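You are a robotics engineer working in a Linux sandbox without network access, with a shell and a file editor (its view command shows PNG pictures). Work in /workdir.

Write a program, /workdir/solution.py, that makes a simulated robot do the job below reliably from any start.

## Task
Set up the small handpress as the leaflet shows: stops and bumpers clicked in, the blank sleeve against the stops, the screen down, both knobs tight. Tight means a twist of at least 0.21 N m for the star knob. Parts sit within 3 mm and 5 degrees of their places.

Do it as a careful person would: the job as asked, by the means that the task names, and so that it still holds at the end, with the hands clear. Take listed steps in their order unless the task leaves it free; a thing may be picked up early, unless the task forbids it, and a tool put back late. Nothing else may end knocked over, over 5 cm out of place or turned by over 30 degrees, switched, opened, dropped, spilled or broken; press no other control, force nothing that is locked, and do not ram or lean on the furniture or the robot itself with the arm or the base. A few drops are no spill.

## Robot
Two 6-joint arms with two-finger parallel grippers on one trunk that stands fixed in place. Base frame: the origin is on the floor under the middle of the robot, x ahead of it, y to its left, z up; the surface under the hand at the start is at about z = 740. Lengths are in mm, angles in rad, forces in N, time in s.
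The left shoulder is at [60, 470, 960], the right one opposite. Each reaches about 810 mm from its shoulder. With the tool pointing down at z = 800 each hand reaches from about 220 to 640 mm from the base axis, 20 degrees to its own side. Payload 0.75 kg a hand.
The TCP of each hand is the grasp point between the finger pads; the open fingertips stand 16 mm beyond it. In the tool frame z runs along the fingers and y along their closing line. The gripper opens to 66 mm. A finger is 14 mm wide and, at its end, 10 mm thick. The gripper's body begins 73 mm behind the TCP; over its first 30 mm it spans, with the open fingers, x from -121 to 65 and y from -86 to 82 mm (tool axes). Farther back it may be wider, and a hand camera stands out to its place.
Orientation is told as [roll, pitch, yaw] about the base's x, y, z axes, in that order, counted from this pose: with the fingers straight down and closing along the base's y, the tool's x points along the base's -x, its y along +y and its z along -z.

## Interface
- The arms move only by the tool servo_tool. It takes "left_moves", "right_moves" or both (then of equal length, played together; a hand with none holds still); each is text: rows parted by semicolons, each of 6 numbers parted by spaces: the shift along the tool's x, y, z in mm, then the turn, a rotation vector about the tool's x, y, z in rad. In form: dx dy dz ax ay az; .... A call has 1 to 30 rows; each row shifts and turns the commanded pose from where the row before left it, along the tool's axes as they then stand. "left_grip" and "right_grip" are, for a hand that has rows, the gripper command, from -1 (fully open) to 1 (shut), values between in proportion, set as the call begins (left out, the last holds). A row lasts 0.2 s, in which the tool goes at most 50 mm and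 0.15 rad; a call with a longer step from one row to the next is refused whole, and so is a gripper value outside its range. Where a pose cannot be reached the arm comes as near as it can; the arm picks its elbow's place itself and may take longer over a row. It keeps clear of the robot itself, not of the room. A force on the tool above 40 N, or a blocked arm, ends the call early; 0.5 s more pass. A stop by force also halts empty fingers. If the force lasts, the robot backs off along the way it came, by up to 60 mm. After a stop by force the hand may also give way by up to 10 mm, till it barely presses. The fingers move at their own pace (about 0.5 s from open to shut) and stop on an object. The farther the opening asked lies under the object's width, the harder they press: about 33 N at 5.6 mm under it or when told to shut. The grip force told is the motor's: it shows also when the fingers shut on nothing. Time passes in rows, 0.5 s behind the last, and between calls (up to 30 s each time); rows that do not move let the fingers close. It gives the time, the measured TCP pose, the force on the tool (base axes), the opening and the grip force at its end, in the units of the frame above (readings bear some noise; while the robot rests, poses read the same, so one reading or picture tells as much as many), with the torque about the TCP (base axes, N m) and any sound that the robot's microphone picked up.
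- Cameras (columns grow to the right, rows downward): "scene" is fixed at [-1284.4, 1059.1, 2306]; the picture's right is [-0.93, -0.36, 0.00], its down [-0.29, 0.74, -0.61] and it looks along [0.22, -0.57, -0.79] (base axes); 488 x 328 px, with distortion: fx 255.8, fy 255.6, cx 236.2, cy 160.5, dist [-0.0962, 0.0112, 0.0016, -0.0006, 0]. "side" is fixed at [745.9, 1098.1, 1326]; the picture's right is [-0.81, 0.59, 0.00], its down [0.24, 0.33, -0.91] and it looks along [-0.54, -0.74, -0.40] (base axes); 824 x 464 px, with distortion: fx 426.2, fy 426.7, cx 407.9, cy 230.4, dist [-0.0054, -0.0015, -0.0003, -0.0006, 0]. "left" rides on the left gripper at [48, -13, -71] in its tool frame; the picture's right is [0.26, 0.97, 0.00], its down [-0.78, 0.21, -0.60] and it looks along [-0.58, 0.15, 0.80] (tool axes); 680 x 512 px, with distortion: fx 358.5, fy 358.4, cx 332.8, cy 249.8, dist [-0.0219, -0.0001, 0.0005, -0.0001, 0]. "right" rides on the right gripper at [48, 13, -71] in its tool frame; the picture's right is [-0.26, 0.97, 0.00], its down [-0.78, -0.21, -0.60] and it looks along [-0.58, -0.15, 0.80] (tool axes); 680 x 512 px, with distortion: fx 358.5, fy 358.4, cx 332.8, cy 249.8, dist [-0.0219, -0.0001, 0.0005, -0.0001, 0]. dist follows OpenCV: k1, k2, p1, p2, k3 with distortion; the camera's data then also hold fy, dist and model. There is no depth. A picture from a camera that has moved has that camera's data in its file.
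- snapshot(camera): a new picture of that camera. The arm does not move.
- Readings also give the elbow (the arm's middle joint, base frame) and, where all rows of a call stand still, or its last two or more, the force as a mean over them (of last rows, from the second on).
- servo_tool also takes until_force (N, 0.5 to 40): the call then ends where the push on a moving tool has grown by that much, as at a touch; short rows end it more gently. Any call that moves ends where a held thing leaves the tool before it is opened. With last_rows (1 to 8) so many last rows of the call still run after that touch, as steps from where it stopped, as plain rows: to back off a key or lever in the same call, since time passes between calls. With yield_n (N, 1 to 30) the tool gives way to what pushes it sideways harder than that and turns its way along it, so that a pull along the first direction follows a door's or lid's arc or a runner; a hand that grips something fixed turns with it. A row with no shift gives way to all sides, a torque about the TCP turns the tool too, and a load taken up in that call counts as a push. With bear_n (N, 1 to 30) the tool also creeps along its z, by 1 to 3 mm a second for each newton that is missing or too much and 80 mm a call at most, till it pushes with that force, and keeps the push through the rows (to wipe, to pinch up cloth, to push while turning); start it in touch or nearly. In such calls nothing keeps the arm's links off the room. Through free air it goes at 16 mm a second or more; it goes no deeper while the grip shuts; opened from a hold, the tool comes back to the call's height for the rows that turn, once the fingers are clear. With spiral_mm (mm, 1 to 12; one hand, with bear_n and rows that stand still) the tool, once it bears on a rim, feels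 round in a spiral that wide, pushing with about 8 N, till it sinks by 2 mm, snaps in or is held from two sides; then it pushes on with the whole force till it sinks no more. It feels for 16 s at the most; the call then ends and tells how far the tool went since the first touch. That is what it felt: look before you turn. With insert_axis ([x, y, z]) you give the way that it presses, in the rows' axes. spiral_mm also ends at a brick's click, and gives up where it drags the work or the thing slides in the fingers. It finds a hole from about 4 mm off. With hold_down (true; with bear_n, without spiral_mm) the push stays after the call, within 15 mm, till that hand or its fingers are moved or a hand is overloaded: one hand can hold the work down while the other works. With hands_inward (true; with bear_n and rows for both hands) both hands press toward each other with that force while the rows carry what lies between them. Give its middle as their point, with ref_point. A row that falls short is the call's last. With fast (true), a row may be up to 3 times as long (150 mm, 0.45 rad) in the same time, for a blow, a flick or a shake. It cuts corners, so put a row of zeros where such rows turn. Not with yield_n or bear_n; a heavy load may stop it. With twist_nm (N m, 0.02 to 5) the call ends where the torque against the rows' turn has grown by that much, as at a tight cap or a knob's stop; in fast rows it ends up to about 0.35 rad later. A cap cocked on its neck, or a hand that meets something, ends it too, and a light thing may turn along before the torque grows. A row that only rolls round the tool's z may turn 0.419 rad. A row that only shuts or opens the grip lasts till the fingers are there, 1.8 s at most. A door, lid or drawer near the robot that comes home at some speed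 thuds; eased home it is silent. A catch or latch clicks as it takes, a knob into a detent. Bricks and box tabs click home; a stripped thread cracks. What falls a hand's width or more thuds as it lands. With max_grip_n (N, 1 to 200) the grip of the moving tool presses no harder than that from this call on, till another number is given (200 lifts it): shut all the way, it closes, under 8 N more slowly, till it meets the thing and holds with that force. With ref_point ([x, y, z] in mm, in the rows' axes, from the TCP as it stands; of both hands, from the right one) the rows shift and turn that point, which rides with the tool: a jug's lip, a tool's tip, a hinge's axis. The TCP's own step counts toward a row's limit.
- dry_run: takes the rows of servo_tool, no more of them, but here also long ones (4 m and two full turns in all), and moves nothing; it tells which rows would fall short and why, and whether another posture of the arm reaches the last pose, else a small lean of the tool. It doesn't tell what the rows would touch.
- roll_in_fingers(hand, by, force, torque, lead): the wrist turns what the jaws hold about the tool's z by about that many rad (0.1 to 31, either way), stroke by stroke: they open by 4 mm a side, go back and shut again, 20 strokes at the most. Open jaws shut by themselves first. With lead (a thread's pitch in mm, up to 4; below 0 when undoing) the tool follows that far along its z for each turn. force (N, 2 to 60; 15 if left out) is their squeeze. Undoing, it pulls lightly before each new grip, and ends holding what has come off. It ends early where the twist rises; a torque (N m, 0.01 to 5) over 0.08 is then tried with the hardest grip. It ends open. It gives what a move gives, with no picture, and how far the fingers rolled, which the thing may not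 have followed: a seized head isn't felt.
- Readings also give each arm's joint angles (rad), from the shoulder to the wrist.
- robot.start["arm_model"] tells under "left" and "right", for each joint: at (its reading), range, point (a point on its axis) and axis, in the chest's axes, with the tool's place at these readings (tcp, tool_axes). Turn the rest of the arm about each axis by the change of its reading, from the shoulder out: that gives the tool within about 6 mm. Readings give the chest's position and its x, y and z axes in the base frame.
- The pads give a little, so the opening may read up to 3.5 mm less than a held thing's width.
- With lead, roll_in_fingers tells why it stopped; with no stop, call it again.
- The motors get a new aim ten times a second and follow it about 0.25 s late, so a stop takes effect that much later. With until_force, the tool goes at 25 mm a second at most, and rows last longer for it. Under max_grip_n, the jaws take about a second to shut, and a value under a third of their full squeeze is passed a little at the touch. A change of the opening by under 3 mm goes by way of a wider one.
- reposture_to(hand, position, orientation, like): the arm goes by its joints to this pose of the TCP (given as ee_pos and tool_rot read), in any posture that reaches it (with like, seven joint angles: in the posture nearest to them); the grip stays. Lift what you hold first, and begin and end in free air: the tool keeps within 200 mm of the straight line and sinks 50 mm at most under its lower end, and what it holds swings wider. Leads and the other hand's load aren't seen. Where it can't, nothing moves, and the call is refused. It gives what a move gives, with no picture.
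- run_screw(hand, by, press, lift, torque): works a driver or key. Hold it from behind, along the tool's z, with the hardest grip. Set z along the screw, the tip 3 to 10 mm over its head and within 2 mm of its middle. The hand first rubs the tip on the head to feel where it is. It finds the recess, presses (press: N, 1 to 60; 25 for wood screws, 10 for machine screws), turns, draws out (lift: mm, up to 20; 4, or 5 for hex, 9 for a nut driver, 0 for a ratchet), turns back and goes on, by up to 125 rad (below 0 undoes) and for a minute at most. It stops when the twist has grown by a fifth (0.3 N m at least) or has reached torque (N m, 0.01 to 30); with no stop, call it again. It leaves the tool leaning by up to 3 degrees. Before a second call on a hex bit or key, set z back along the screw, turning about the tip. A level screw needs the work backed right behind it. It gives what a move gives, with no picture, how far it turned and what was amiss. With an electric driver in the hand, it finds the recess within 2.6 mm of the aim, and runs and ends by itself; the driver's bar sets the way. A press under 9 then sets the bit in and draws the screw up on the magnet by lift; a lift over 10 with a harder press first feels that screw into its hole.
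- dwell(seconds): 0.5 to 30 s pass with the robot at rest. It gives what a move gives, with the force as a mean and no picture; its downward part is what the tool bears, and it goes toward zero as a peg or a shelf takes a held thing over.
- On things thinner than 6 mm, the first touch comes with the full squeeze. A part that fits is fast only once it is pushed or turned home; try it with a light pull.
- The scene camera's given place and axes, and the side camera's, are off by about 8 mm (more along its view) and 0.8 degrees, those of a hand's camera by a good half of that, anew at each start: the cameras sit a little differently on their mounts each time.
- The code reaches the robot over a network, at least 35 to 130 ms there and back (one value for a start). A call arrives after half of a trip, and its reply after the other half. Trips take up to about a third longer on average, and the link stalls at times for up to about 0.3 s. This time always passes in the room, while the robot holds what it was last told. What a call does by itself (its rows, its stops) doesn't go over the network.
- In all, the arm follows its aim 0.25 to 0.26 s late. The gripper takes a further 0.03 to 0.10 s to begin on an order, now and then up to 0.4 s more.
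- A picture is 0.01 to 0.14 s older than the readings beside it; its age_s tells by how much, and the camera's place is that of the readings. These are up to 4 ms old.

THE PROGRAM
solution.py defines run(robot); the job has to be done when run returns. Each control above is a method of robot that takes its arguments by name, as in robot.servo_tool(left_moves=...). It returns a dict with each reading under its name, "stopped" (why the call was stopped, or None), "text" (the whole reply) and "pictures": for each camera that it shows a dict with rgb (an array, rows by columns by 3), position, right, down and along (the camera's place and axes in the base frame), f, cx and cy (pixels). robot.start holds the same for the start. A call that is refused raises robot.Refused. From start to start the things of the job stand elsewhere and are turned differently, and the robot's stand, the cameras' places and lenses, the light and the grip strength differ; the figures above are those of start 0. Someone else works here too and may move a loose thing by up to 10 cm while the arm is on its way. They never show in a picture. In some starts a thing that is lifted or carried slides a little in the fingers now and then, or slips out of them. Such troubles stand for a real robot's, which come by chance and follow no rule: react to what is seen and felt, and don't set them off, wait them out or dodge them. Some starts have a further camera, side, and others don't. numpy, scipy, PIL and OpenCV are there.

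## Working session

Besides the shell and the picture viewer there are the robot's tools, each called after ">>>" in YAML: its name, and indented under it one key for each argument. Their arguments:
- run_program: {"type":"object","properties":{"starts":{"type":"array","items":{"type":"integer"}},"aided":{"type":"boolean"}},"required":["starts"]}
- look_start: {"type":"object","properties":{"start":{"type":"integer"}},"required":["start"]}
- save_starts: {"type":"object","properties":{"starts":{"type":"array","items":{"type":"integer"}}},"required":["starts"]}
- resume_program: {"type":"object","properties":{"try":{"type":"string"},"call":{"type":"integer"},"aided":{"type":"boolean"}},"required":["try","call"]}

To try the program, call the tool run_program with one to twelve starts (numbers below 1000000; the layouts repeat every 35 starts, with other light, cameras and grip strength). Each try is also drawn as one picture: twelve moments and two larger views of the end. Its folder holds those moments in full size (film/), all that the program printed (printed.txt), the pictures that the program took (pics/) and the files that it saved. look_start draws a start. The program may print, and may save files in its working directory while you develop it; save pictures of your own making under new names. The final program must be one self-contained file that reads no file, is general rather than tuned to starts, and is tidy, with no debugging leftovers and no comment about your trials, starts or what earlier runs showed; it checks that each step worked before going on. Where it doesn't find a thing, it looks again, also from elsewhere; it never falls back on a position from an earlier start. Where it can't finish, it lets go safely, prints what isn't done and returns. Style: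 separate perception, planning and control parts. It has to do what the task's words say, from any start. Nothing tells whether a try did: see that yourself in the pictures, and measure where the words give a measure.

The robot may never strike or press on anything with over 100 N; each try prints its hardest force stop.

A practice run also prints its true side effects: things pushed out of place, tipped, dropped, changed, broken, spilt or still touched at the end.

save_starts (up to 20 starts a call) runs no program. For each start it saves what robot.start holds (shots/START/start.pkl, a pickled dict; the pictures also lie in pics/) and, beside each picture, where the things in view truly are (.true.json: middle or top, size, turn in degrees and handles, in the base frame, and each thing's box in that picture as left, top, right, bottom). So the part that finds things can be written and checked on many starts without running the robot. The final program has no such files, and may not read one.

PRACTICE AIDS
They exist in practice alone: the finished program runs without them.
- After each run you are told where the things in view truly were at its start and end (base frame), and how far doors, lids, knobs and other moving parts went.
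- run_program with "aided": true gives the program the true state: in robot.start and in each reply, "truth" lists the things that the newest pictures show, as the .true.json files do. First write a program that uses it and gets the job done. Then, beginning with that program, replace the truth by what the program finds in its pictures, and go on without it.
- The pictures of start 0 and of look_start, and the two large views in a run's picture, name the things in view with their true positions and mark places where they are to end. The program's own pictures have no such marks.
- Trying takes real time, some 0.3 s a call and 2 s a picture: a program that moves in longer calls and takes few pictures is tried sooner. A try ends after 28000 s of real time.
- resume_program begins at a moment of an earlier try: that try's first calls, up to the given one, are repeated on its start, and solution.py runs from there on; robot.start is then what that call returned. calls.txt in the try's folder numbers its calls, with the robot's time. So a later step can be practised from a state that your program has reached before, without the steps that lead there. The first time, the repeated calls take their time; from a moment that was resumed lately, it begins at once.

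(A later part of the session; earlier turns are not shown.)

```bash
cd /workdir; cat src/50_control.py src/52_moves.py
```

```text
# ----------------------------------------------------------------------------
# Control: the arms
# ----------------------------------------------------------------------------

SUBSETS = np.array(list(itertools.product((0.0, 1.0), repeat=6))[1:])


class Arm:
    """What an arm reads, and where its motors were last told to go."""

    JERK = np.array([1.4, 2.2, 2.8, 2.8, 2.8, 2.4]) * 1e-3  # scatter of where a joint comes to rest
    SAG = np.array([0, -19, -7, 2, 0, 0]) * 1e-3            # aim less angle, in the middle of the play
    STIFFNESS = np.array([100, 350, 350, 25, 60, 20]) * 1e3  # N mm per rad

    def __init__(self, name, start):
        self.name = name
        self.side = 1 if name == "left" else -1
        self.chain = Chain(start["arm_model"][name], np.array(start["chest position"]))
        self.read(start)
        self.eye = Eye(self.chain, start["pictures"][name], self.q)
        self.told_mount = self.eye.mount
        self.aim = self.q.copy()
        self.play = np.array([1.2, 13, 5, 2, 3, 2]) * 1e-3     # lag of a joint behind its aim, from friction
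        self.sag = self.SAG.copy()
        self.lean = np.zeros(6)     # the side of the play on which each joint is
        self.astray = False         # is the record of the aim in doubt?
        self.held, self.grasp, self.style = None, None, None    # a thing, its pose in the tool's frame, its Grasp

    def refined(self, q, told):
        """The joint readings, made finer by a reading of the tool's pose."""
        weight = np.array([10, 10, 10, 2000, 2000, 2000.0])
        rows = self.chain.jacobian(q, told[:3, 3]) * weight[:, None]
        miss = twist_between(self.chain.forward(q), told) * weight
        return q + np.linalg.solve(rows.T @ rows + np.eye(6) * 2e5, rows.T @ miss)

    def read(self, reply):
        axes = Rotation.from_euler("xyz", reply[self.name + "_tool_rot"]).as_matrix() @ DOWN
        q = np.array(reply[self.name + "_joint angles"])[Chain.JOINTS]
        self.q = self.refined(q, pose(reply[self.name + "_ee_pos"], axes))
        self.opening = reply[self.name + "_gripper_width"]
        self.squeeze = reply[self.name + "_finger_force"]
        self.force = np.array(reply.get(self.name + "_mean force", reply[self.name + "_wrist_force"]))
        self.torque = np.array(reply[self.name + "_ft_torque"])

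    @property
    def tool(self):
        return self.eye.tool(self.q)

    def reach(self, T, margin=0.0):
        """The joint readings at which the tool truly has a pose, and whether they are allowed."""
        q = self.chain.solve(T) - self.eye.offsets
        low = np.maximum(self.chain.low + 0.05, [-4, -4, 0.56, -4, 0.15, -4]) + margin
        return q, np.all((q > low) & (q < self.chain.high - [0.05, 0, 0.05, 0.05, 0.05, 0.05] - margin), -1)

    def solve(self, T, margin=0.0):
        q, allowed = self.reach(T, margin)
        return q if allowed else None

    def aims(self, path):
        """Aims that lead the joints along a path in spite of their friction."""
        aims, before = [], self.q
        for q in path:
            self.lean = np.where(np.abs(q - before) > 3e-4, np.sign(q - before), self.lean)
            aims.append(q + self.sag + self.lean * self.play)
            before = q
        return aims

    def rates(self, point):
        """Shift of a point of the tool, and the tool's turn, per joint."""
        return self.chain.jacobian(self.q + self.eye.offsets, carry(self.tool, point))

    def load(self, force, point):
        """How far the aims must lie beyond the joints for a point of the tool to exert a force."""
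        return force @ self.rates(point)[:3] / self.STIFFNESS

    def trim(self, T, point, lever, height=1.0):
        """The joint steps that bring a point of the tool nearest to where it is at pose T, and the error now.

        Joints move in little jerks, so those with a long lever are spared for small errors.
        Turns count at the given lever, errors along the shoulder's arc with the weight height.
        """
        rows, weight = self.rates(point), np.diag([1.0, 1.0, 1.0, lever, lever, lever])
        arc = unit(rows[:3, 1])
        weight[:3, :3] -= (1 - height) * np.outer(arc, arc)
        miss = weight @ np.r_[carry(T, point) - carry(self.tool, point), twist_between(self.tool, T)[3:]]
        rows = weight @ rows * SUBSETS[:, None]
        steps = np.linalg.solve(rows.swapaxes(1, 2) @ rows + 300 * np.eye(6), (miss @ rows)[..., None])[..., 0]
        costs = (np.sum((np.einsum("nij,nj->ni", rows, steps) - miss) ** 2, 1)
                 + 0.6 * np.sum((rows * self.JERK) ** 2, (1, 2)) + 300 * np.sum(steps ** 2, 1))
        return steps[costs.argmin()], np.linalg.norm(miss)

    def learn(self, before):
        """After a move through free air: where does the play lie now?"""
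        lag = self.aim - self.q
        surprise = ((self.q - before) * self.lean > 0.002) * (lag - self.lean * self.play - self.sag)
        self.play = np.clip(self.play + 0.12 * self.lean * np.clip(surprise, -0.008, 0.008), 0, 0.03)
        sag = np.clip(self.sag + 0.3 * np.clip(surprise, -0.015, 0.015), lag - self.play - 0.007,
                      lag + self.play + 0.007)
        self.sag = np.clip(sag, self.SAG - 0.018, self.SAG + 0.018)


class Rig:
    """Both arms, and the calls that move them."""

    ROW_SHIFT, ROW_TURN, ROWS = 48.0, 0.145, 30

    def __init__(self, robot):
        self.robot = robot
        self.sounds = []
        self.left, self.right = self.arms = [Arm(name, robot.start) for name in HANDS]
        for arm in self.arms:
            self.sync(arm)

    def other(self, arm):
        return self.right if arm is self.left else self.left

    def take_in(self, reply):
        for arm in self.arms:
            arm.read(reply)
            if arm.held:
                arm.held.pose = arm.tool @ arm.grasp
        self.reply = reply
        self.sounds += [line for line in reply["text"].splitlines() if line.startswith("heard")]
        return reply["stopped"]

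    def sync(self, arm):
        """Tie the record of an arm's aim to its true command again, without moving it."""
        arm.aim, arm.lean, arm.astray = arm.q + arm.sag, np.zeros(6), False
        T = arm.chain.forward(arm.aim)
        angles = Rotation.from_matrix(T[:3, :3] @ DOWN).as_euler("xyz")
        self.take_in(self.robot.reposture_to(hand=arm.name, position=T[:3, 3].tolist(), orientation=angles.tolist(),
                                             like=np.insert(arm.q, 2, 0).tolist()))

    def send(self, aims, openings=None, **options):
        """Play joint aims, one list for each arm that moves. Returns why it stopped early, if it did."""
        arms = list(aims)
        steps = [[arm.aim for arm in arms]]
        for goals in zip(*aims.values()):
            starts = steps[-1]
            twists = np.array([twist_between(arm.chain.forward(a), arm.chain.forward(b))
                               for arm, a, b in zip(arms, starts, goals)])
            count = int(max(np.linalg.norm(twists[:, :3], axis=1).max() / self.ROW_SHIFT,
                            np.linalg.norm(twists[:, 3:], axis=1).max() / self.ROW_TURN) * 1.02) + 1
            steps += [[a + (b - a) * (i + 1) / count for a, b in zip(starts, goals)] for i in range(count)]
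        for first in range(0, len(steps) - 1, self.ROWS):
            chunk, call = steps[first:first + self.ROWS + 1], dict(options)
            for k, arm in enumerate(arms):
                poses = [arm.chain.forward(step[k]) for step in chunk]
                rows = [inverse(a) @ b for a, b in zip(poses, poses[1:])]
                call[arm.name + "_moves"] = ";".join(
                    " ".join(f"{x:.6f}" for x in (*row[:3, 3], *rotvec(row))) for row in rows)
                arm.aim = chunk[-1][k]
                if openings and arm in openings:
                    call[arm.name + "_grip"] = float(np.clip(1 - 2 * openings[arm] / FULL_OPENING, -1, 1))
            stopped = self.take_in(self.robot.servo_tool(**call))
            if stopped:
                for arm in arms:
                    arm.aim, arm.lean, arm.astray = arm.q + arm.sag, np.zeros(6), True
                return stopped
        return None

    def follow(self, paths, openings=None, rest=0, **options):
        """Move through free air along paths of joint readings."""
        for arm in paths:
            if arm.astray:
                self.sync(arm)
        length = max(map(len, paths.values())) + rest
        before = {arm: arm.q for arm in paths}
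        aims = {arm: arm.aims(list(path) + [path[-1]] * (length - len(path))) for arm, path in paths.items()}
        stopped = self.send(aims, openings, **options)
        for arm, path in paths.items():
            if not stopped and np.abs(arm.q - path[-1]).max() > 0.04:
                stopped = self.send({arm: [arm.aim] * 3})
            if np.abs(arm.q - path[-1]).max() > 0.07:
                stopped, arm.astray = stopped or "held back", True
            if not stopped:
                arm.learn(before[arm])
        return stopped

    def nudge(self, arm, step):
        """Move joints by small steps. A step too small to overcome their sticking starts from farther back."""
        before, arm.lean = arm.q, np.sign(step)
        short = (step != 0) & (np.abs(step) < 1.5 * arm.JERK)
        goal = arm.q + step + arm.sag + arm.lean * arm.play
        back = np.where(short, arm.q + arm.sag - arm.lean * (arm.play + 3 * arm.JERK), goal)
        self.send({arm: [back, back, goal] if short.any() else [goal]})
        arm.learn(before)

    def settle(self, arm, T, point=FINGERTIP, tolerance=0.8, lever=50.0, height=1.0, tries=5):
        """Correct the tool's pose till a point of it is where it belongs. Returns the error left."""
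        for attempt in range(tries + 1):
            step, error = arm.trim(T, point, lever, height)
            if error < tolerance or attempt == tries:
                return error
            self.nudge(arm, step)

    def sweep(self, arm, goal, pace=1.0, start=None):
        """A straight path of the joints, in as few rows as the pace allows."""
        start = arm.q if start is None else start
        poses = [arm.chain.forward(q) for q in np.linspace(start, goal, 7)]
        twists = np.array([twist_between(a, b) for a, b in zip(poses, poses[1:])])
        rows = 6 * max(np.linalg.norm(twists[:, :3], axis=1).max() / self.ROW_SHIFT,
                       np.linalg.norm(twists[:, 3:], axis=1).max() / self.ROW_TURN)
        return list(np.linspace(start, goal, int(1.08 * rows / pace) + 2)[1:])

    def look(self, arm):
        picture = self.robot.snapshot(camera=arm.name)["pictures"][arm.name]
        arm.q = arm.refined(arm.q, camera_pose(picture) @ inverse(arm.told_mount))
        if arm.held:
            arm.held.pose = arm.tool @ arm.grasp
        return View(arm.eye, picture, arm.q, arm.opening)


# ----------------------------------------------------------------------------
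# Control: moving about among the things
# ----------------------------------------------------------------------------

PARKED = np.array([0.0, -0.25, 2.05, 0.0, 1.35, 0.0])
WAIST, SHOULDER = np.eye(6)[:2]
WIGGLE = np.array([3, 0, 5, 5, 5, 0]) * 1e-3    # about as much as the joints' friction takes up


def blend(A, B, share):
    return nudged(A, share * twist_between(A, B))


class Mover:
    """Moves the hands among the things on the table."""

    def __init__(self, rig, things):
        self.rig, self.things = rig, things

    def ground(self, *without):
        held = [arm.held for arm in self.rig.arms]
        return Ground([thing for thing in self.things if thing not in without and thing not in held])

    @staticmethod
    def joints(arm, T):
        q = arm.solve(T, -0.1)
        if q is None:
            raise Failure(f"a pose is out of the {arm.name} arm's reach")
        return q

    @staticmethod
    def above(arm, T, height):
        """Joints for a pose over T, drawn in toward the shoulder where the reach asks for that."""
        inward = unit((arm.chain.shoulder - T[:3, 3]) * [1, 1, 0])
        for back in (0, 5, 10, 20, 40, -20, -50):
            q = arm.solve(shifted(T, height * Z + back * inward), -0.1)
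            if q is not None:
                return q
        raise Failure(f"the {arm.name} arm cannot rise from a pose")

    def straight(self, arm, A, B, step):
        twist = twist_between(A, B)
        count = int(max(np.linalg.norm(twist[:3]), 250 * np.linalg.norm(twist[3:])) / step) + 1
        return [self.joints(arm, blend(A, B, (i + 1) / count)) for i in range(count)]

    def run(self, arm, path, opening=None, rest=0):
        stopped = self.rig.follow({arm: path}, None if opening is None else {arm: opening}, rest)
        if stopped:
            raise Failure(f"the {arm.name} arm was {stopped}")

    def line(self, arm, T, step=12.0, opening=None, rest=0):
        """Go straight to a pose through free air; step is the way per row."""
        self.run(arm, self.straight(arm, arm.tool, T, step), opening, rest)

    def travel(self, arm, goal, opening=None, rest=0):
        """Go to a pose: up, across and down, as high as the things on the way ask."""
        ground, start = self.ground(), arm.tool
        points = hand_points(arm, arm.opening if opening is None else opening)[::2]
        if arm.held:
            points = np.r_[points, carry(arm.grasp, arm.held.shape.edges[:, 0])]
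        pace = 0.6 if arm.held else 1.0
        for height in np.arange(min(start[2, 3], goal[2, 3]), 1150, 20):
            rise, fall = ([self.above(arm, T, h) for h in np.linspace(0, max(height - T[2, 3], 0), 1 + int(
                np.ceil(max(height - T[2, 3], 0) / (36 * pace))))] for T in (start, goal))
            across = self.rig.sweep(arm, fall[-1], pace, rise[-1])
            checked = [rise[-1], *across]
            checked += [(a + b) / 2 for a, b in zip(checked, across)]
            if all(ground.headroom(carry(arm.eye.tool(q), points), 12) > 18 for q in checked):
                return self.run(arm, rise[1:] + across + fall[-2::-1], opening, rest)
        raise Failure(f"the {arm.name} arm finds no free way")

    def park(self, arm):
        if np.abs(arm.q - PARKED).max() > 0.2:
            self.travel(arm, arm.eye.tool(PARKED))

    def rise(self, arm, height, step=10.0, rest=0):
        self.line(arm, arm.eye.tool(self.above(arm, arm.tool, height)), step, rest=rest)

    def hover(self, arm, T, distance, opening):
        """A free pose near T from which the hand's camera sees what the fingers reach at T."""
        ground, points = self.ground(), hand_points(arm, opening)[::2]
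        for share in (1.0, 0.6, 0.3):
            S = shifted(T, distance * unit((1 - share) * Z - share * T[:3, 2]))
            if arm.solve(S) is not None and ground.headroom(carry(S, points), 12) > 18:
                return S
        return arm.eye.tool(self.above(arm, T, distance))

    def grip(self, arm, opening, force=200):
        self.rig.send({arm: [arm.aim]}, {arm: opening}, max_grip_n=force)

    def bear(self, arm, poses, force, point, **options):
        """Follow poses while a point of the tool exerts a force."""
        load = arm.load(force, point)
        return self.rig.send({arm: [aim + load for aim in arm.aims([self.joints(arm, T) for T in poses])]}, **options)

    def drag(self, arm, shift):
        """Shift the tool against the friction of what it pulls, and ease off. Returns how far it came."""
        start, length, way = arm.tool, np.linalg.norm(shift), unit(shift)
        force, came = 4 * way, np.zeros(3)
        while came @ way < length - 2.5 and np.linalg.norm(force) < 36:
            goal = (came @ way + min(8, 0.6 * (length - came @ way))) * way
            aim = self.joints(arm, shifted(start, goal)) + arm.sag + arm.load(force, FINGERTIP)
            if self.rig.send({arm: [aim] * 2}):
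                break
            came, before = carry(arm.tool, FINGERTIP) - carry(start, FINGERTIP), came
            aside = came - (came @ way) * way
            lag = (goal - came) @ way
            force = force + way * (3.0 if (came - before) @ way < 0.3 else np.clip(0.4 * lag, -3, 2)) - 0.3 * aside
            log("   drag", came, force)
        self.rig.sync(arm)
        return carry(arm.tool, FINGERTIP) - carry(start, FINGERTIP)

    @staticmethod
    def swung(arm, T, point, height):
        """The pose from which the shoulder alone lowers a point of the tool by a height to where it is at T."""
        q = Mover.joints(arm, T)
        return arm.eye.tool(q - SHOULDER * height / np.linalg.norm((carry(T, point) - arm.chain.shoulder)[:2]))

    def lower(self, arm, point, way, force, wiggle=1.0):
        """Lower the tool by the shoulder, so that it does not stray, and bear down. Returns how far it sank."""
        start, load = carry(arm.tool, point), arm.load(-force * Z, point)
        still = arm.q + arm.sag + SHOULDER * arm.play
        down = SHOULDER * way / -arm.rates(point)[2, 1]
        aims = [still + share * down + share ** 2 * load for share in ((0.3, 0.7, 1) if way else (1,))]
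        if wiggle:
            aims += [aims[-1] + wiggle * WIGGLE * [a, 0, b, -a, b, 0] for a, b in ((1, 0), (0, 1), (-1, 0), (0, -1), (0, 0))]
        arm.lean = SHOULDER.copy()
        self.rig.send({arm: aims})
        return start[2] - carry(arm.tool, point)[2]

    def seek(self, arm, T, point, sight, depth, force, capture, taps, test=None):
        """Tap round the place where a point of the tool touches at pose T, till it sinks by a depth or passes a test.

        A picture tells that place least well along its line of sight; the height of the touches makes up for that.
        """
        centre = carry(T, point)
        places = np.indices((49, 49)).reshape(2, -1).T * 0.25 - 6

        def here():
            return carry(arm.tool, point) - centre

        def caught(offset):
            return np.exp(-(np.sum((places - offset[..., None, :]) ** 2, -1) / capture ** 2) ** 2)

        catches, untried = caught(places), np.ones(len(places))
        heights, drift = [], np.zeros(2)
        for tap in range(taps):
            surface = np.median(heights) if heights else 0.0
            squared = np.sum((places - sight[:2] * surface * sight[2] / (sight[2] ** 2 + 0.15)) ** 2, 1)
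            belief = untried * (np.exp(-squared / 2) + 0.08 * np.exp(-squared / 10))
            chances = catches @ belief
            goal = self.swung(arm, shifted(T, np.r_[places[chances.argmax()] - drift, surface]), point, 5.0)
            if here()[2] < surface + 3:
                self.rig.nudge(arm, SHOULDER * (surface + 5 - here()[2]) / arm.rates(point)[2, 1])
            for attempt in range(8):
                arc = arm.rates(point)[:3, 1]
                landing = (here() + arc * (surface - here()[2]) / arc[2])[:2]
                if caught(landing + drift) @ belief > (0.7 - 0.06 * attempt) * chances.max():
                    break
                self.rig.nudge(arm, arm.trim(goal, point, 40.0, 0.3)[0])
            sank = self.lower(arm, point, max(here()[2] - surface, 0.1), force)
            trace = [here()]
            while sank > 0.3 and here()[2] > surface - depth:
                sank = self.lower(arm, point, 0, force)
                trace.append(here())
            log("  tap", tap, attempt, places[chances.argmax()], landing, *trace[:1], *trace[1:][-1:])
            if test() if test else here()[2] <= surface - depth:
                return True
            if trace[-1][2] > 6:
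                break
            untried *= 1 - 0.8 * caught(np.array([landing, *np.array(trace)[:, :2]])).max(0)
            drift += 0.3 * (np.clip(trace[0][:2] - landing, -1, 1) - drift)
            heights.append(trace[-1][2])
        return False

    def is_tied(self, arm, point):
        """Does a point of the tool stay where it is under a light pull, upward and toward the robot's side?"""
        q, start, rates = arm.q, carry(arm.tool, point), arm.rates(point)
        step = WAIST * -10 * np.sign(rates[0, 0]) / np.linalg.norm(rates[:3, 0]) + SHOULDER * 3.5 / rates[2, 1]
        self.rig.send({arm: arm.aims([q + step / 2, q + step, q + step])})
        moved = carry(arm.tool, point) - start
        log("   tied?", moved)
        if np.linalg.norm(moved[:2]) > 4:
            return False
        arm.lean = np.zeros(6)
        self.rig.send({arm: [q + arm.sag]})
        return True
```

```bash
cd /workdir; cat src/54_hands.py src/56_fitting.py
```

```text
# ----------------------------------------------------------------------------
# Control: taking things and letting them go
# ----------------------------------------------------------------------------

class Hands:
    """Takes, carries and leaves things, guided by the hands' cameras."""

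    def __init__(self, rig, mover, scene):
        self.rig, self.mover, self.scene = rig, mover, scene

    def observe(self, arm, spot, distance=240, elevation=55, swing=0):
        """Take a picture of a spot; None if the camera cannot get there. Angles are in degrees."""
        T = plan_view(arm, spot, distance, elevation * DEG, swing * DEG, self.mover.ground(), self.rig.other(arm).tool)
        if T is None:
            return None
        self.mover.travel(arm, T, FULL_OPENING, rest=1)
        return self.rig.look(arm)

    def reach_for(self, thing, hold):
        """Bring the open fingers round a thing, looking at it on the way. Returns their grasp on it."""
        arm, mover, grasp = hold.arm, self.mover, hold.grasp.on_twin(inverse(thing.pose) @ hold.pose)
        mover.park(self.rig.other(arm))
        mover.travel(arm, mover.hover(arm, hold.tool, 75, hold.opening), hold.opening, rest=1)
        views, before = [self.rig.look(arm)], thing.pose
        self.scene.refit_resting(thing, views)
        mover.line(arm, arm.eye.tool(mover.above(arm, thing.pose @ grasp.tool, 25)), 20, rest=1)
        views.append(self.rig.look(arm))
        score = self.scene.refit_resting(thing, views)
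        log("  reach", thing.kind.name, arm.name, "tilt %.0f" % (grasp.tilt / DEG), hold.opening, twist_between(before, thing.pose) * [1, 1, 1, 57, 57, 57], "%.2f" % score)
        T = thing.pose @ grasp.tool
        low = mover.ground(thing).headroom(carry(T, finger_points(hold.opening)))
        T = shifted(T, np.clip(0.6 - low, 0, 1.5) * Z)
        mover.line(arm, shifted(T, 10 * Z))
        self.rig.settle(arm, shifted(T, 10 * Z), tolerance=1.5, tries=2)
        mover.line(arm, T, 6)
        self.rig.settle(arm, T, tolerance=1.0, tries=3)
        return grasp

    def close_on(self, arm, thing, grasp):
        """Shut the fingers on a thing, which they centre and square between them."""
        self.mover.grip(arm, 0, thing.kind.squeeze)
        if not -5 - 8 * grasp.rough < arm.opening - grasp.width < 2.5 + 5 * grasp.rough:
            raise Failure(f"the fingers missed the {thing.kind.name}")
        G = inverse(arm.tool) @ thing.pose
        G = shifted(G, -Y * carry(G, carry(grasp.tool, FINGERTIP))[1])
        if not grasp.rough:
            G = turned(G, np.cross(G[:3, :3] @ grasp.tool[:3, 1], Y), FINGERTIP)
        arm.held, arm.grasp, arm.style = thing, G, grasp

    def pick(self, thing, hold):
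        arm = hold.arm
        self.close_on(arm, thing, self.reach_for(thing, hold))
        self.mover.rise(arm, 30, 8, rest=1)
        self.inspect(arm, self.rig.look(arm))

    def inspect(self, arm, view):
        """Find in the hand's own picture how it holds its thing."""
        G, score = fit_in_hand(arm.held.kind, arm.grasp, view, arm.style.rough)
        log("  inhand", twist_between(arm.grasp, G) * [1, 1, 1, 57, 57, 57], "%.2f" % score, "open", arm.opening)
        arm.grasp, arm.held.pose = G, arm.tool @ G

    def release(self, arm, opening, height=35):
        self.mover.grip(arm, opening)
        arm.held = None
        self.mover.rise(arm, height)

    def set_down(self, hold):
        """Put the held thing down on a stage."""
        arm, mover = hold.arm, self.mover
        thing, local = arm.held, inverse(self.scene.bed.pose) @ hold.pose
        mover.travel(arm, shifted(hold.pose, 25 * Z) @ inverse(arm.grasp), rest=1)
        self.aim(arm)
        goal = self.scene.bed.pose @ local
        T, point = goal @ inverse(arm.grasp), arm.grasp[:3, 3]
        mover.line(arm, mover.swung(arm, T, point, 8))
        self.rig.settle(arm, mover.swung(arm, T, point, 6), point, tolerance=1.0, tries=3)
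        mover.lower(arm, point, thing.place[2] - goal[2, 3], 1.5, wiggle=0)
        log("  set", twist_between(goal, thing.pose) * [1, 1, 1, 57, 57, 57])
        self.release(arm, hold.opening)
        thing.pose = level(*thing.place[:2], goal[2, 3], yaw_of(thing.pose))

    def aim(self, arm):
        """Find the held thing and the bed in one picture, so that the errors of the camera's pose cancel."""
        view = self.rig.look(arm)
        self.inspect(arm, view)
        self.scene.refit_bed([view])
        return view

    def hand_over(self, giver, hold):
        """Pass a thing that is held from below to the other hand."""
        thing, taker, mover = giver.held, hold.arm, self.mover
        meeting, twin = plan_meeting(giver, taker, thing.kind, hold.grasp)
        mover.travel(giver, meeting @ inverse(giver.grasp), rest=1)
        self.inspect(giver, self.rig.look(giver))
        opening = min(hold.grasp.width + 20, FULL_OPENING)

        def goal(back):
            return thing.pose @ twin @ hold.grasp.tool @ pose(-back * Z)

        mover.travel(taker, goal(110), opening)
        views = []
        for back in (60, 22):
            mover.line(taker, goal(back), 20, rest=1)
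            views.append(self.rig.look(taker))
            before = thing.pose
            score = self.scene.refit(thing, views, (3, 3, 3, 0.04, 0.04, 0.04))
            giver.grasp = inverse(giver.tool) @ thing.pose
            log("  meet", twist_between(before, thing.pose) * [1, 1, 1, 57, 57, 57], "%.2f" % score)
        mover.line(taker, goal(8), 6)
        self.rig.settle(taker, goal(8), tolerance=1.2, tries=3)
        mover.line(taker, goal(0), 4)
        self.rig.settle(taker, goal(0), tolerance=0.8, tries=3)
        self.close_on(taker, thing, hold.grasp.on_twin(twin))
        giver.held = None
        mover.grip(giver, giver.opening + 8)
        mover.line(giver, giver.tool @ pose(-25 * Z), 6)
        mover.line(giver, giver.tool @ pose(-85 * Z), 30)
        mover.park(giver)
        self.inspect(taker, self.rig.look(taker))

    def touch(self, spot, force):
        """Press on a spot with the shut fingertips. Returns the arm, and how high over the spot they stay."""
        mover = self.mover
        arm, T = plan_touch(self.rig.arms, spot, mover.ground())
        mover.park(self.rig.other(arm))
        mover.travel(arm, mover.swung(arm, T, FINGERTIP, 22), 0)
        mover.line(arm, mover.swung(arm, T, FINGERTIP, 8))
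        self.rig.settle(arm, mover.swung(arm, T, FINGERTIP, 6), tolerance=1.2, tries=3)
        mover.lower(arm, FINGERTIP, arm.tool[2, 3] - T[2, 3], force, wiggle=0)
        return arm, arm.tool[2, 3] - T[2, 3]


# ----------------------------------------------------------------------------
# Control: fitting each part to the press
# ----------------------------------------------------------------------------

class Fitter:
    """Fits the thing that a hand holds to its seat, and checks that it sits."""

    def __init__(self, rig, mover, scene, hands):
        self.rig, self.mover, self.scene, self.hands = rig, mover, scene, hands

    def fit(self, hold):
        ways = {PLATEN: self.platen, STOP: self.peg, BUMPER: self.peg, SLEEVE: self.sleeve, SCREEN: self.screen,
                JAW: self.jaw, KNOB: self.knob, SQUEEGEE: self.squeegee}
        ways[hold.arm.held.kind](hold.arm, hold, inverse(self.scene.bed.pose) @ hold.pose)

    def tool_for(self, arm, local, height=0.0):
        """The tool's pose that brings the held thing a height over a pose in the bed's frame."""
        return self.scene.bed.pose @ shifted(local, height * Z) @ inverse(arm.grasp)

    def approach(self, arm, local, height):
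        self.mover.park(self.rig.other(arm))
        self.mover.travel(arm, arm.eye.tool(self.mover.above(arm, self.tool_for(arm, local), height)), rest=1)
        return self.hands.aim(arm)

    def approach_watched(self, arm, local, height, spot):
        """Approach with a thing that blocks its own hand's view; the other hand's camera watches a spot of the bed."""
        thing, other = arm.held, self.rig.other(arm)
        self.approach(arm, local, height + 9)
        watch = self.hands.observe(other, carry(self.scene.bed.pose, spot), 230, 35)
        self.mover.line(arm, self.tool_for(arm, local, height), rest=1)
        views = [self.rig.look(arm)] + ([self.rig.look(other)] if watch else [])
        score = self.scene.refit(thing, views, (2, 2, 2, 0.03, 0.03, 0.02), (8, 6, 4, 2, 2))
        log("   watched", len(views), twist_between(arm.tool @ arm.grasp, thing.pose) * [1, 1, 1, 57, 57, 57], "%.2f" % score)
        arm.grasp = inverse(arm.tool) @ thing.pose
        self.scene.refit_bed(views)

    def insert(self, arm, local, height, tip, depth, force, capture, test=None):
        """Feel for the way in with a point of the held thing, which first touches a height over its seat."""
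        T, point = self.tool_for(arm, local, height), carry(arm.grasp, tip)
        sight = unit(carry(T, point) - (arm.tool @ arm.eye.mount)[:3, 3])
        self.mover.line(arm, self.mover.swung(arm, T, point, 6))
        if not self.mover.seek(arm, T, point, sight, depth, force, capture, 7, test):
            raise Failure(f"the {arm.held.kind.name} does not go in")

    def sink(self, arm, local, height, force):
        """Lower the held thing straight to a height over its seat. Returns how high over the seat it stays."""
        point, goal = arm.grasp[:3, 3], (self.scene.bed.pose @ local)[2, 3]
        start, way = arm.tool, max(arm.held.place[2] - goal - height, 0.0)
        poses = [shifted(start, -drop * Z) for drop in np.linspace(0, way, int(way / 4) + 2)[1:]]
        self.mover.bear(arm, poses, -0.3 * force * Z, point)
        for _ in range(3):
            left = arm.held.place[2] - goal - height
            if left < 0.7 or self.mover.lower(arm, point, min(left, 3.0), force) < 0.3:
                break
        return arm.held.place[2] - goal

    def platen(self, arm, hold, local):
        """Dip one corner into the recess, lead it into the recess's corner, and lay the platen down from there."""
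        mover, thing = self.mover, arm.held
        self.approach(arm, local, 32)
        bed = self.scene.bed.pose
        end = -np.sign(bed[0, 0])
        side = np.sign((arm.chain.shoulder - thing.place) @ bed[:3, 1])
        corner = local[:3, 3] + (126 * end, 25 * side, 0)

        def lying(pitch, roll, off_end, off_side, height):
            T = turned(local, (-side * roll * DEG, end * pitch * DEG, 0), corner)
            return self.tool_for(arm, shifted(T, (-end * off_end, -side * off_side, 0)), height)

        def lead(a, b, count, force):
            poses = [lying(*values) for values in np.linspace(a, b, count + 1)[1:]]
            mover.bear(arm, poses, bed[:3, :3] @ (np.array(force) * (end, side, -1)), FINGERTIP)
            log("   lead", b, twist_between(bed @ local, thing.pose) * [1, 1, 1, 57, 57, 57], arm.force)

        mover.line(arm, lying(2, 8, 6, 4, 15), 8)
        self.rig.settle(arm, lying(2, 8, 6, 4, 13), tolerance=1.2, lever=120, tries=3)
        lead((2, 8, 6, 4, 13), (2, 8, 6, 4, 4.5), 3, (0, 0, 0))
        self.rig.settle(arm, lying(2, 8, 6, 4, 4.5), tolerance=1.2, lever=120, tries=2)
        lead((2, 8, 6, 4, 4.5), (2, 8, -2, 4, 4.5), 3, (2.5, 0, 0))
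        lead((2, 8, -2, 4, 4.5), (0, 8, -2, 4, 4), 3, (2.5, 0, 0))
        lead((0, 8, -2, 4, 4), (0, 8, -1, -2, 4), 3, (1.5, 2.5, 0))
        lead((0, 8, -1, -2, 4), (0, 0, -1, -1, 2), 5, (1, 2, 1))
        lead((0, 0, -1, -1, 2), (0, 0, 0, 0, 0), 2, (0, 0, 5))
        mover.lower(arm, FINGERTIP, 0, 7)
        left = thing.place[2] - (bed @ local)[2, 3]
        log("   platen left", left, twist_between(bed @ local, thing.pose) * [1, 1, 1, 57, 57, 57])
        if left > 2.5:
            raise Failure("the platen does not go into the recess")
        self.hands.release(arm, hold.opening)

    def peg(self, arm, hold, local):
        """Feel the stem into its hole, let go, and press the head till it clicks."""
        thing, bed = arm.held, self.scene.bed
        self.approach(arm, local, 30)
        self.rig.sounds.clear()
        self.insert(arm, local, STEM, -STEM * Z, 3.5, 2.5, 1.2)
        self.sink(arm, local, 1.0, 2.0)
        self.hands.release(arm, hold.opening, 25)
        thing.pose = bed.pose @ local
        top = thing.place + thing.shape.corners()[:, 2].max() * Z
        for force in (12, 18):
            if any("snap" in sound for sound in self.rig.sounds):
                break
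            arm, left = self.hands.touch(top, force)
            log("   press", force, left, self.rig.sounds)
            self.mover.rise(arm, 25)
        if not any("snap" in sound for sound in self.rig.sounds):
            raise Failure(f"the {thing.kind.name} does not click in")

    def sleeve(self, arm, hold, local):
        """Lay the sleeve just short of the stops, and slide it against them under the fingertips."""
        mover, thing, away = self.mover, arm.held, np.array([4.0, -3.0, 0])
        self.approach(arm, shifted(local, away), 30)
        T = self.tool_for(arm, shifted(local, away))
        T = shifted(T, -mover.ground().headroom(carry(T, finger_points(arm.opening))) * Z)
        mover.line(arm, mover.swung(arm, T, FINGERTIP, 8))
        self.rig.settle(arm, mover.swung(arm, T, FINGERTIP, 6), tolerance=1.2, lever=120, tries=3)
        mover.lower(arm, FINGERTIP, arm.tool[2, 3] - T[2, 3], 0.5, wiggle=0)
        self.hands.release(arm, hold.opening)
        thing.pose = self.scene.bed.pose @ shifted(local, away)
        for attempt in range(4):
            views = [self.hands.observe(arm, carry(self.scene.bed.pose, (-40, 25, 0)), 240, 70)]
            self.scene.refit_bed(views)
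            score = self.scene.refit(thing, views, (4, 4, 0.5, 0.003, 0.003, 0.03))
            miss = twist_between(inverse(self.scene.bed.pose) @ thing.pose, local)
            log("   sleeve", miss * [1, 1, 1, 57, 57, 57], "%.2f" % score)
            if np.abs(miss[:2]).max() + 60 * abs(miss[5]) < 1.2:
                return
            arm, _ = self.hands.touch(thing.place + 3 * Z, 3)
            way = self.scene.bed.pose[:3, :3] @ np.r_[miss[:2] + (-2.5, 2.5), 0]
            start = arm.tool
            mover.bear(arm, [shifted(start, share * way) for share in (0.3, 0.6, 1, 1)], 2.5 * unit(way) - 3 * Z, FINGERTIP)
            log("   slid", (arm.tool[:3, 3] - start[:3, 3]) @ self.scene.bed.pose[:3, :3])
            mover.rise(arm, 25)
            thing.pose = blend(thing.pose, self.scene.bed.pose @ local, 0.7)
        raise Failure("the sleeve does not lie against the stops")

    def screen(self, arm, hold, local):
        """Thread the screen's two holes on the studs."""
        thing, height = arm.held, STUD_TOP - local[2, 3]
        self.approach_watched(arm, local, height + 10, (130, 25, 40))
        self.insert(arm, local, height, (144, 0, 0), 5.0, 1.5, 1.0)
        left = self.sink(arm, local, 0.0, 2.0)
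        log("   screen left", left, twist_between(self.scene.bed.pose @ local, thing.pose) * [1, 1, 1, 57, 57, 57])
        self.hands.release(arm, hold.opening)

    def jaw(self, arm, hold, local):
        height = STUD_TOP - local[2, 3]
        self.approach(arm, local, height + 17)
        self.insert(arm, local, height, 0 * Z, 4.5, 4.0, 1.0)
        left = self.sink(arm, local, 0.5, 2.0)
        log("   jaw left", left, twist_between(self.scene.bed.pose @ local, arm.held.pose) * [1, 1, 1, 57, 57, 57])
        self.hands.release(arm, hold.opening)

    def squeegee(self, arm, hold, local):
        self.approach_watched(arm, local, 28, (*SLOT, 25))
        self.insert(arm, local, 18, 0 * Z, 7.0, 1.5, 1.0)
        left = self.sink(arm, local, 0.0, 2.0)
        log("   squeegee left", left)
        self.hands.release(arm, hold.opening)

    def knob(self, arm, hold, local):
        """Set the knob on its stud and turn it till the thread holds it."""
        height, point = STUD_TOP + 1 - local[2, 3], arm.grasp[:3, 3]
        view = self.approach(arm, local, height + 12)
        local = pose(carry(inverse(self.scene.bed.pose), self.scene.find_stud(hold.pose, [view])), local[:3, :3])

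        def turn(angle, force):
            start = arm.tool
            self.mover.bear(arm, [turned(start, -part * Z, carry(start, point))
                                  for part in np.linspace(0, angle, int(angle / 0.09) + 2)[1:]], -force * Z, point)

        def catches():
            start = arm.tool
            turn(0.5, 2.5)
            if self.mover.is_tied(arm, point):
                return True
            self.mover.line(arm, shifted(start, 6 * Z))
            return False

        self.insert(arm, local, height, 0 * Z, 3.0, 2.5, 1.2, catches)
        turn(hold.arc - 0.5, 0.5)
        thing = arm.held
        self.hands.release(arm, hold.opening)
        thing.pose = level(*thing.place[:2], self.scene.bed_height + STUD_TOP - 0.5, yaw_of(thing.pose))
        self.run_down(thing, local)

    def run_down(self, thing, local):
        """Turn a knob clockwise, stroke by stroke, till it is tight."""
        mover, rig = self.mover, self.rig
        lowest = (self.scene.bed.pose @ local)[2, 3]
        seats = KNOB.twins(level(*thing.place[:2], lowest), 72)
        hold = Access(rig.arms, grasps_for(KNOB), seats, mover.ground(thing)).for_turning(2.4).cheapest()
        arm, grasp, first = hold.arm, hold.grasp.tool, yaw_of(hold.pose)
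        hold.pose = level(*thing.place, first)
        self.hands.reach_for(thing, hold)
        centre = thing.place.copy()
        log("   strokes", hold.grasp.tilt / DEG, hold.arc / DEG)

        def at(angle):
            return level(*centre, first - angle) @ grasp

        def now():
            return wrap(first - yaw_of(arm.tool @ inverse(grasp)) - 1.0) + 1.0

        def arc(end, step):
            return [mover.joints(arm, at(a)) for a in np.linspace(now(), end, int(abs(end - now()) / step) + 2)[1:]]

        def follow_pads():
            across = unit(arm.tool[:3, 1] * [1, 1, 0])
            centre[:] += 0.5 * across * (((arm.tool @ inverse(grasp))[:3, 3] - centre) @ across)

        def stroke(begin, end, opening, step, twist):
            mover.run(arm, arc(begin, 0.135), rest=1)
            mover.grip(arm, opening)
            if abs(arm.opening - 30.5) > 3:
                mover.grip(arm, 44)
                raise Failure("the knob is not on its stud")
            follow_pads()
            stopped = rig.send({arm: arm.aims(arc(end, step))}, twist_nm=twist)
            follow_pads()
            turn = now() - begin
            mover.grip(arm, 44)
            centre[2] = max(centre[2] - turn / (2 * np.pi), lowest)
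            log("   stroke %.0f" % (turn / DEG), centre, stopped or "")
            return turn, bool(stopped)

        total = 0.0
        while total < 9 * 2 * np.pi:
            turn, stopped = stroke(0.0, hold.arc, 28, 0.135, 0.12)
            total += max(turn, 0.3)
            if stopped:
                begin = max(hold.arc / 2 - 0.5, 0.0)
                if stroke(begin, min(begin + 1.0, hold.arc), 0, 0.02, 0.4)[1]:
                    mover.rise(arm, 35)
                    return
        raise Failure("the knob does not get tight")
```

```bash
cd /workdir; cat src/60_job.py exp/harness.py exp/lab.py exp/a.py exp/dev.py lg.sh pall.sh exp/pl2.py
```

```text
# ----------------------------------------------------------------------------
# The job
# ----------------------------------------------------------------------------

class Job:
    """Goes through the leaflet's steps."""

    STUD_REACH = 665.0      # how far from a shoulder a knob is easy to turn
    LEEWAY = 44.0           # how far a board may end from where it stood

    def __init__(self, robot):
        self.rig, self.scene = Rig(robot), Scene()
        self.mover = Mover(self.rig, self.scene.things)
        self.hands = Hands(self.rig, self.mover, self.scene)
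        self.fitter = Fitter(self.rig, self.mover, self.scene, self.hands)
        self.homes = {}

    def pull_bed(self):
        """Draw the bed nearer where its studs lie too far away, as far as there is room for that."""
        bed, mover = self.scene.bed, self.mover
        home = self.homes.setdefault(bed, bed.place.copy())
        ground = mover.ground(*[thing for thing in self.scene.things if thing is bed or thing.seat is not None])
        front = carry(bed.pose, np.linspace((-180 * np.sign(bed.pose[0, 0]), -120, -24), (-180 * np.sign(bed.pose[0, 0]), 120, -24), 120))
        studs, way = carry(bed.pose, raised(STUDS, 0)), 0.0
        shoulders = np.array([arm.chain.shoulder for arm in self.rig.arms])
        while (np.linalg.norm((studs[:, None] - shoulders - way * X)[..., :2], axis=2).min(1).max() > self.STUD_REACH
               and np.linalg.norm(bed.place - way * X - home) < self.LEEWAY - 1
               and ground.headroom(front - (way + 10) * X) > 0):
            way += 1
        arm, T = plan_hook(self.rig.arms, bed.pose, mover.ground())
        if way < 8 or arm is None:
            return
        mover.park(self.rig.other(arm))
        mover.travel(arm, shifted(T, 20 * Z), 0)
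        self.rig.settle(arm, shifted(T, 20 * Z), tolerance=2)
        mover.line(arm, T)
        came = mover.drag(arm, -(way + 3) * X)
        mover.line(arm, shifted(arm.tool, 3 * X))
        mover.rise(arm, 30)
        self.scene.move_bed(shifted(bed.pose, (came[0] + 4) * X))
        before = bed.pose
        views = [self.hands.observe(arm, carry(bed.pose, spot), 230, 60, swing) for spot, swing in (((-60, 0, 0), -20), ((60, 25, 0), 15))]
        score = self.scene.refit_bed([view for view in views if view], 8)
        log("pulled", way, came, twist_between(before, bed.pose) * [1, 1, 1, 57, 57, 57], "%.2f" % score, bed.place - home)

    def slide_tray(self, shift):
        """Draw the tray along by one of its blocks, with all that lies on it."""
        tray, mover = self.scene.all(TRAY)[0], self.mover
        self.homes.setdefault(tray, tray.place.copy())
        hold = Access(self.rig.arms, grasps_for(TRAY), [tray.pose], mover.ground(tray)).cheapest()
        if hold is None:
            raise Failure("the tray cannot be grasped")
        arm = hold.arm
        self.hands.reach_for(tray, hold)
        mover.grip(arm, 0)
        riders = [thing for thing in self.scene.things if thing is not tray and thing.seat is None
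                  and np.all(np.abs(carry(inverse(tray.pose), thing.place)[:2]) < (170, 128))]
        came = mover.drag(arm, shift) * [1, 1, 0]
        self.hands.release(arm, hold.opening)
        for thing in (tray, *riders):
            thing.pose = shifted(thing.pose, came)
        log("tray", shift, came)

    def choose(self, kind, seat, detour):
        """The loose thing of a kind that is easiest to bring to a seat, and the first leg of its way."""
        things = [arm.held for arm in self.rig.arms if arm.held] or self.scene.loose(kind)
        legs = [plan_leg(self.rig.arms, thing, self.scene.bed.pose, seat, self.mover.ground(thing), detour)
                for thing in things]
        return min(zip(things, legs), key=lambda pair: pair[1].cost)

    def fetch(self, kind, seat):
        """Get a thing into a hand so that it can be fitted to a seat. Returns the hold for that."""
        detour = 2.0
        for _ in range(12):
            thing, leg = self.choose(kind, seat, detour)
            holder = next((arm for arm in self.rig.arms if arm.held), None)
            log("leg", kind.name, thing.place, "%.1f" % leg.cost, "held" if holder else "", "staged" * leg.staged, "t %.0f" % self.rig.reply["t"])
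            if not np.isfinite(leg.cost):
                if holder:
                    raise Failure(f"there is no place for the {kind.name} as it is held")
                self.slide_tray(-self.LEEWAY * X)
            elif holder is None:
                self.hands.pick(thing, leg.take)
            elif leg.leave.arm is not holder:
                self.hands.hand_over(holder, leg.leave)
            elif leg.staged:
                self.hands.set_down(leg.leave)
                detour += 3
            else:
                return leg.leave
        raise Failure(f"the {kind.name} cannot be grasped so that it fits")

    def step(self, kind, seat):
        if kind in (PLATEN, SLEEVE):
            self.pull_bed()
        hold = self.fetch(kind, seat)
        thing = hold.arm.held
        self.fitter.fit(hold)
        self.scene.settle(thing, seat)
import pickle, sys, types, time, traceback
np.set_printoptions(precision=2,suppress=True,linewidth=200)
class _P(pickle.Pickler):
    def persistent_id(s,o):
        if isinstance(o,_Proxy): return 'robot'
        if isinstance(o,type) and globals().get(o.__name__) is o and o.__module__==Failure.__module__: return 'g:'+o.__name__
        if isinstance(o,Kind): return 'g:'+[k for k,v in globals().items() if v is o and k.isupper()][0]
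    def reducer_override(s,o):
        if type(o).__module__==Failure.__module__ and not isinstance(o,(type,types.FunctionType,BaseException,tuple)):
            return (object.__new__,(type(o),),o.__dict__)
        return NotImplemented
class _U(pickle.Unpickler):
    robot=None
    def persistent_load(s,k): return s.robot if k=='robot' else globals()[k[2:]]
def dump(o,f):
    with open(f,'wb') as h: _P(h).dump(o)
def undump(f,robot=None):
    with open(f,'rb') as h: u=_U(h); u.robot=robot; return u.load()
class _Proxy:
    def __init__(s,robot): s._r=robot; s.n=0; s.start=robot.start; s.Refused=robot.Refused; s.truth={}; s.t=0; s.note(robot.start)
    def note(s,r):
        s.t=r.get('t',s.t)
        if r.get('truth'):
            s.last=r['truth']
            for t in r['truth']: s.truth[(t['name'],tuple(t['centre']))]=t
    def __getattr__(s,k):
        def f(**a):
            s.n+=1; r=getattr(s._r,k)(**a); s.note(r); return r
        return f
_LOG=[None]
def log(*a):
    if _LOG[0] is None: _LOG[0]=open('log.txt','w')
    print(*a,file=_LOG[0],flush=True)
SURVEY = [(0.68, 0.3, 1.39, 0.41, 1.45, 0.61), (0.68, 0.35, 1.57, 0.39, 0.89, 1.43),
          (-0.05, 0.51, 1.22, 0.62, 1.43, 1.24), (-0.33, 0.66, 0.98, 0.58, 1.94, 0.81),
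          (0.14, 0.52, 1.08, 0.33, 1.93, 0.36), (-0.38, 0.34, 1.42, 0.09, 1.87, -0.72),
          (0.22, 0.11, 1.76, -0.51, 1.48, -1.45), (0.8, 0.25, 1.65, -0.63, 0.85, -1.57),
          (0.68, 0.6, 0.99, -0.58, 1.71, -0.51), (0.35, -0.1, 1.95, -0.3, 1.35, 0.2)]
def survey(rig):
    views=[]
    for q in np.array(SURVEY):
        rig.follow({arm: rig.sweep(arm, q) for arm in rig.arms}, rest=2)
        views += [rig.look(arm) for arm in rig.arms]
    return views
def truth_pose(t):
    c=np.array(t['centre']); R=rot(Z*t.get('yaw',0)*DEG); n=t['name']
    if n=='press bed': return BED,level(c[0],c[1],770,(t['yaw']+90)*DEG)
    if n=='glass platen': return PLATEN,level(c[0],c[1],c[2]-4.2,(t['yaw']+90)*DEG)
    if n=='sleeve screen': return SCREEN,level(c[0],c[1],c[2]-10,(t['yaw']+90)*DEG)
    if n=='screen board': return BOARD,level(c[0],c[1],748,(t['yaw']+90)*DEG)
    if n=='blank sleeve': return SLEEVE,level(c[0],c[1],c[2]-1.2,t['yaw']*DEG)
    if n=='small squeegee': return SQUEEGEE,level(c[0],c[1],c[2]-36.3,t['yaw']*DEG)
    if n=='star knob': return KNOB,level(c[0],c[1],c[2]-11.2,t['yaw']*DEG)
    if n=='clamp jaw': return JAW,pose(c,R@rot(Z*90*DEG)@rot(-Y*t['tilt']*DEG))@pose((-3.2,0,0))
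    if n in('register stop','screen bumper'): return (STOP if n[0]=='r' else BUMPER),pose(c,R@rot(X*t['tilt']*DEG))@pose((0,0,1.9 if n[0]=='r' else 1))
    return None,None

def truth_things(truth):
    out=[]
    for t in truth:
        k,T=truth_pose(t)
        if t['name']=='fittings board': k,T=TRAY,level(*t['centre'][:2],748,(t['yaw']+90)*DEG)
        if k is not None and not any(o.kind is k and gap(o.pose,T)<10 for o in out): out.append(Thing(k,T))
    return out
_TR=[None]
def _traced(send):
    def f(rig,aims,*a,**k):
        q0={arm:arm.q for arm in aims}; r=send(rig,aims,*a,**k)
        if _TR[0] is None: _TR[0]=open('trace.txt','w')
        for arm in aims:
            g=lambda v:' '.join('%6.1f'%x for x in v*1e3)
            print(getattr(rig.robot,'n',0),arm.name[0],'%2d'%len(aims[arm]),'q',' '.join('%5.2f'%x for x in arm.q),'| dq',g(arm.q-q0[arm]),'| lag',g(np.array(aims[arm][-1])-arm.q),'| sag',g(arm.sag),'| play',g(arm.play),'|',[l for l in rig.reply['text'].split('\n') if not l.startswith(('right_','chest','left_','t:','left joints','right joints'))],file=_TR[0],flush=True)
        return r
    return f
Rig.send=_traced(Rig.send)
def aided_job(robot):
    J=Job(robot); rig=J.rig; views=survey(rig); dump((views,list(robot.truth.values())),'survey.pkl'); s=J.scene
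    for arm in rig.arms: arm.eye.seat([v for v in views if v.eye is arm.eye])
    B=Bundle(views,755); B.adjust([20,12,8,5,3,2,1,.7,.5,.5]); log('cal',len(B.spots),B.error)
    s.things+=truth_things(robot.truth.values()); s.bed=s.all(BED)[0]; T0=s.bed.pose
    s.bed.pose=fit_shape(BED.shape,T0,views,[6,6,6,.02,.02,.03],reaches=(12,8,6,4,2,2)); W=s.bed.pose@inverse(T0); s.bed_height=s.bed.place[2]; log('W',twist_between(T0,s.bed.pose)*[1,1,1,57,57,57])
    if not s.all(TRAY): s.things.append(Thing(TRAY,s.all(SLEEVE)[0].pose@pose((0,98,-10))))
    for t in s.things:
        if t is not s.bed: t.pose=W@t.pose
    for t in s.things:
        if t is not s.bed: log(t.kind.name,t.place,'%.2f'%s.refit(t,views,[2,2,1,.01,.01,.02],(5,3,2)))
    J.done=0; _J[0]=J; return J
def ck(J,name): dump(J,name+'.pkl'); log('CHECKPOINT',name,J.rig.robot.n,J.rig.robot.t)
def resume(robot):
    robot=_Proxy(robot); J=undump(CK[0],robot); robot.n=int(CK[1]); _J[0]=J; return J
def true(J,name): return [(t['centre'],t.get('yaw'),t.get('tilt')) for t in J.rig.robot.__dict__.get('last',[]) if name in t['name']]
def steps(J,until=99):
    try:
        while J.done<min(until,len(LEAFLET)):
            ck(J,'s%d'%J.done); J.step(*LEAFLET[J.done]); J.done+=1
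        ck(J,'s%d'%J.done)
    except Exception:
        log(traceback.format_exc()[-900:]); print('FAILED at',J.done)
def overlay(scene,v,name):
    im=cv2.resize(v.rgb[:,:,::-1],None,fx=1.5,fy=1.5,interpolation=cv2.INTER_CUBIC)
    for t in scene.things:
        if np.linalg.norm(t.place-v.origin)<450:
            e=Edges(v,t.shape,t.pose,scene.others(t))
            if len(e.index):
                for p,w in zip(e.pixels*1.5+.25,e.support()): cv2.circle(im,(int(round(p[0]*16)),int(round(p[1]*16))),14,(0,255,0) if w>.4 else (255,0,255),-1,cv2.LINE_AA,4)
    cv2.imwrite(name,im[::-1,::-1])
_N=[0]
def _drawn(refit):
    def f(s,thing,views,*a,**k):
        r=refit(s,thing,views,*a,**k)
        if len(views)<3: _N[0]+=1; overlay(s,views[-1],'o%03d_%s.jpg'%(_N[0],thing.kind.name))
        return r
    return f
Scene.refit=_drawn(Scene.refit)

def _numbered(look):
    def f(rig,arm):
        v=look(rig,arm); v.name='%03d_%s'%(getattr(rig.robot,'n',0),arm.name)
        import os; os.makedirs('st',exist_ok=True); w=copy.copy(v); w.rgb=None
        if _J[0] is not None: dump((w,_J[0].scene,[(a.held,a.grasp,a.style) for a in rig.arms]),'st/%s.pkl'%v.name)
        return v
    return f
_J=[None]
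Rig.look=_numbered(Rig.look)
def state(run,name):
    v,scene,held=undump('/workdir/runs/%s/st/%s.pkl'%(run,name)); import glob,os
    key=lambda f:int(os.path.basename(f).split('_')[0])
    a=sorted(glob.glob('/workdir/runs/%s/st/*.pkl'%run),key=key); b=[f for f in sorted(glob.glob('/workdir/runs/%s/pics/*.png'%run),key=key) if key(f)>0 and f.endswith(('left.png','right.png'))]
    k=[os.path.basename(f)[:-4] for f in a].index(name)
    v.rgb=cv2.imread(b[k-len(a)])[:,:,::-1].copy()
    return v,scene,held
def run(robot):
    J=resume(robot) if CK else aided_job(_Proxy(robot))
    steps(J)
    import resource; log('peak MB',resource.getrusage(resource.RUSAGE_SELF).ru_maxrss/1e3,'cpu',time.process_time())
import sys,pickle,glob
import numpy as np
for _f in sorted(glob.glob('/workdir/src/*.py'))+['/workdir/exp/harness.py','/workdir/exp/lab.py']: exec(compile(open(_f).read(),_f,'exec'))
for d in "$@"; do echo == $d; grep -v "^[a-z]* \[.*\] 0\.[0-9]*$" runs/$d/log.txt | grep -v '^    [a-zA-Z^~ ]' | sed 's/  */ /g; s/\[ /[/g; s/ \]/]/g; s/File ".*", //' | cut -c1-${W:-170}; done
export OMP_NUM_THREADS=1 OPENBLAS_NUM_THREADS=1; (python3 $1 $(seq 0 2 34) > v/p0.txt 2>&1 & python3 $1 $(seq 1 2 34) > v/p1.txt 2>&1; wait); sort -n v/p0.txt v/p1.txt
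__name__='x'
exec(open('/workdir/exp/lay.py').read())
DROP={'stop':4,'bumper':4,'jaw':2,'knob':0,'platen':0,'sleeve':5,'screen':0,'squeegee':0}
def setup(s):
    th=truth_things(things(s)); st=pickle.load(open(f'/workdir/shots/{s}/start.pkl','rb')); A=[Arm(h,st) for h in HANDS]
    bed=[t for t in th if t.kind is BED][0]
    if not [t for t in th if t.kind is TRAY]: th.append(Thing(TRAY,[t for t in th if t.kind is SLEEVE][0].pose@pose((0,98,-10))))
    return th,A,bed
for s in map(int,sys.argv[1:]):
    th,A,bed=setup(s); t0=time.time(); out='%d:'%s; pull=[-46 if bed.place[0]>450 else 0,0,0]
    if s!=21: bed.pose=shifted(bed.pose,pull)
    for kind,S in LEAFLET:
        if s==21 and kind is SLEEVE:
            for t in th:
                if t is bed or t.seat is not None: t.pose=shifted(t.pose,pull)
        C=[t for t in th if t.kind is kind and t.seat is None]; best=None
        if not C: out+=' ?'; continue
        for t in C:
            g=Ground([o for o in th if o is not t]); lv=None; leg=plan_leg(A,t,bed.pose,S,g,2)
            if best is None or leg.cost<best[0].cost: best=leg,t,lv,g
        leg,t,lv,g=best
        if np.isfinite(leg.cost): out+=' %s%.0f%s%s'%(kind.name[:2],leg.cost,'s'*leg.staged,'h'*(leg.take.arm is not leg.leave.arm)+('/%.0f'%(leg.leave.arc/DEG) if leg.leave.arc else ''))
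        else: out+=' %s!(%s t%.0f y%.0f %.1f)'%(kind.name,t.place.round(),tilt_of(t.pose)/DEG,yaw_of(t.pose)/DEG,Access(A,grasps_for(kind),kind.twins(t.pose),g).costs.min())
        t.pose=bed.pose@S; t.seat=S
    print(out,'%.0fs'%(time.time()-t0),flush=True)
```

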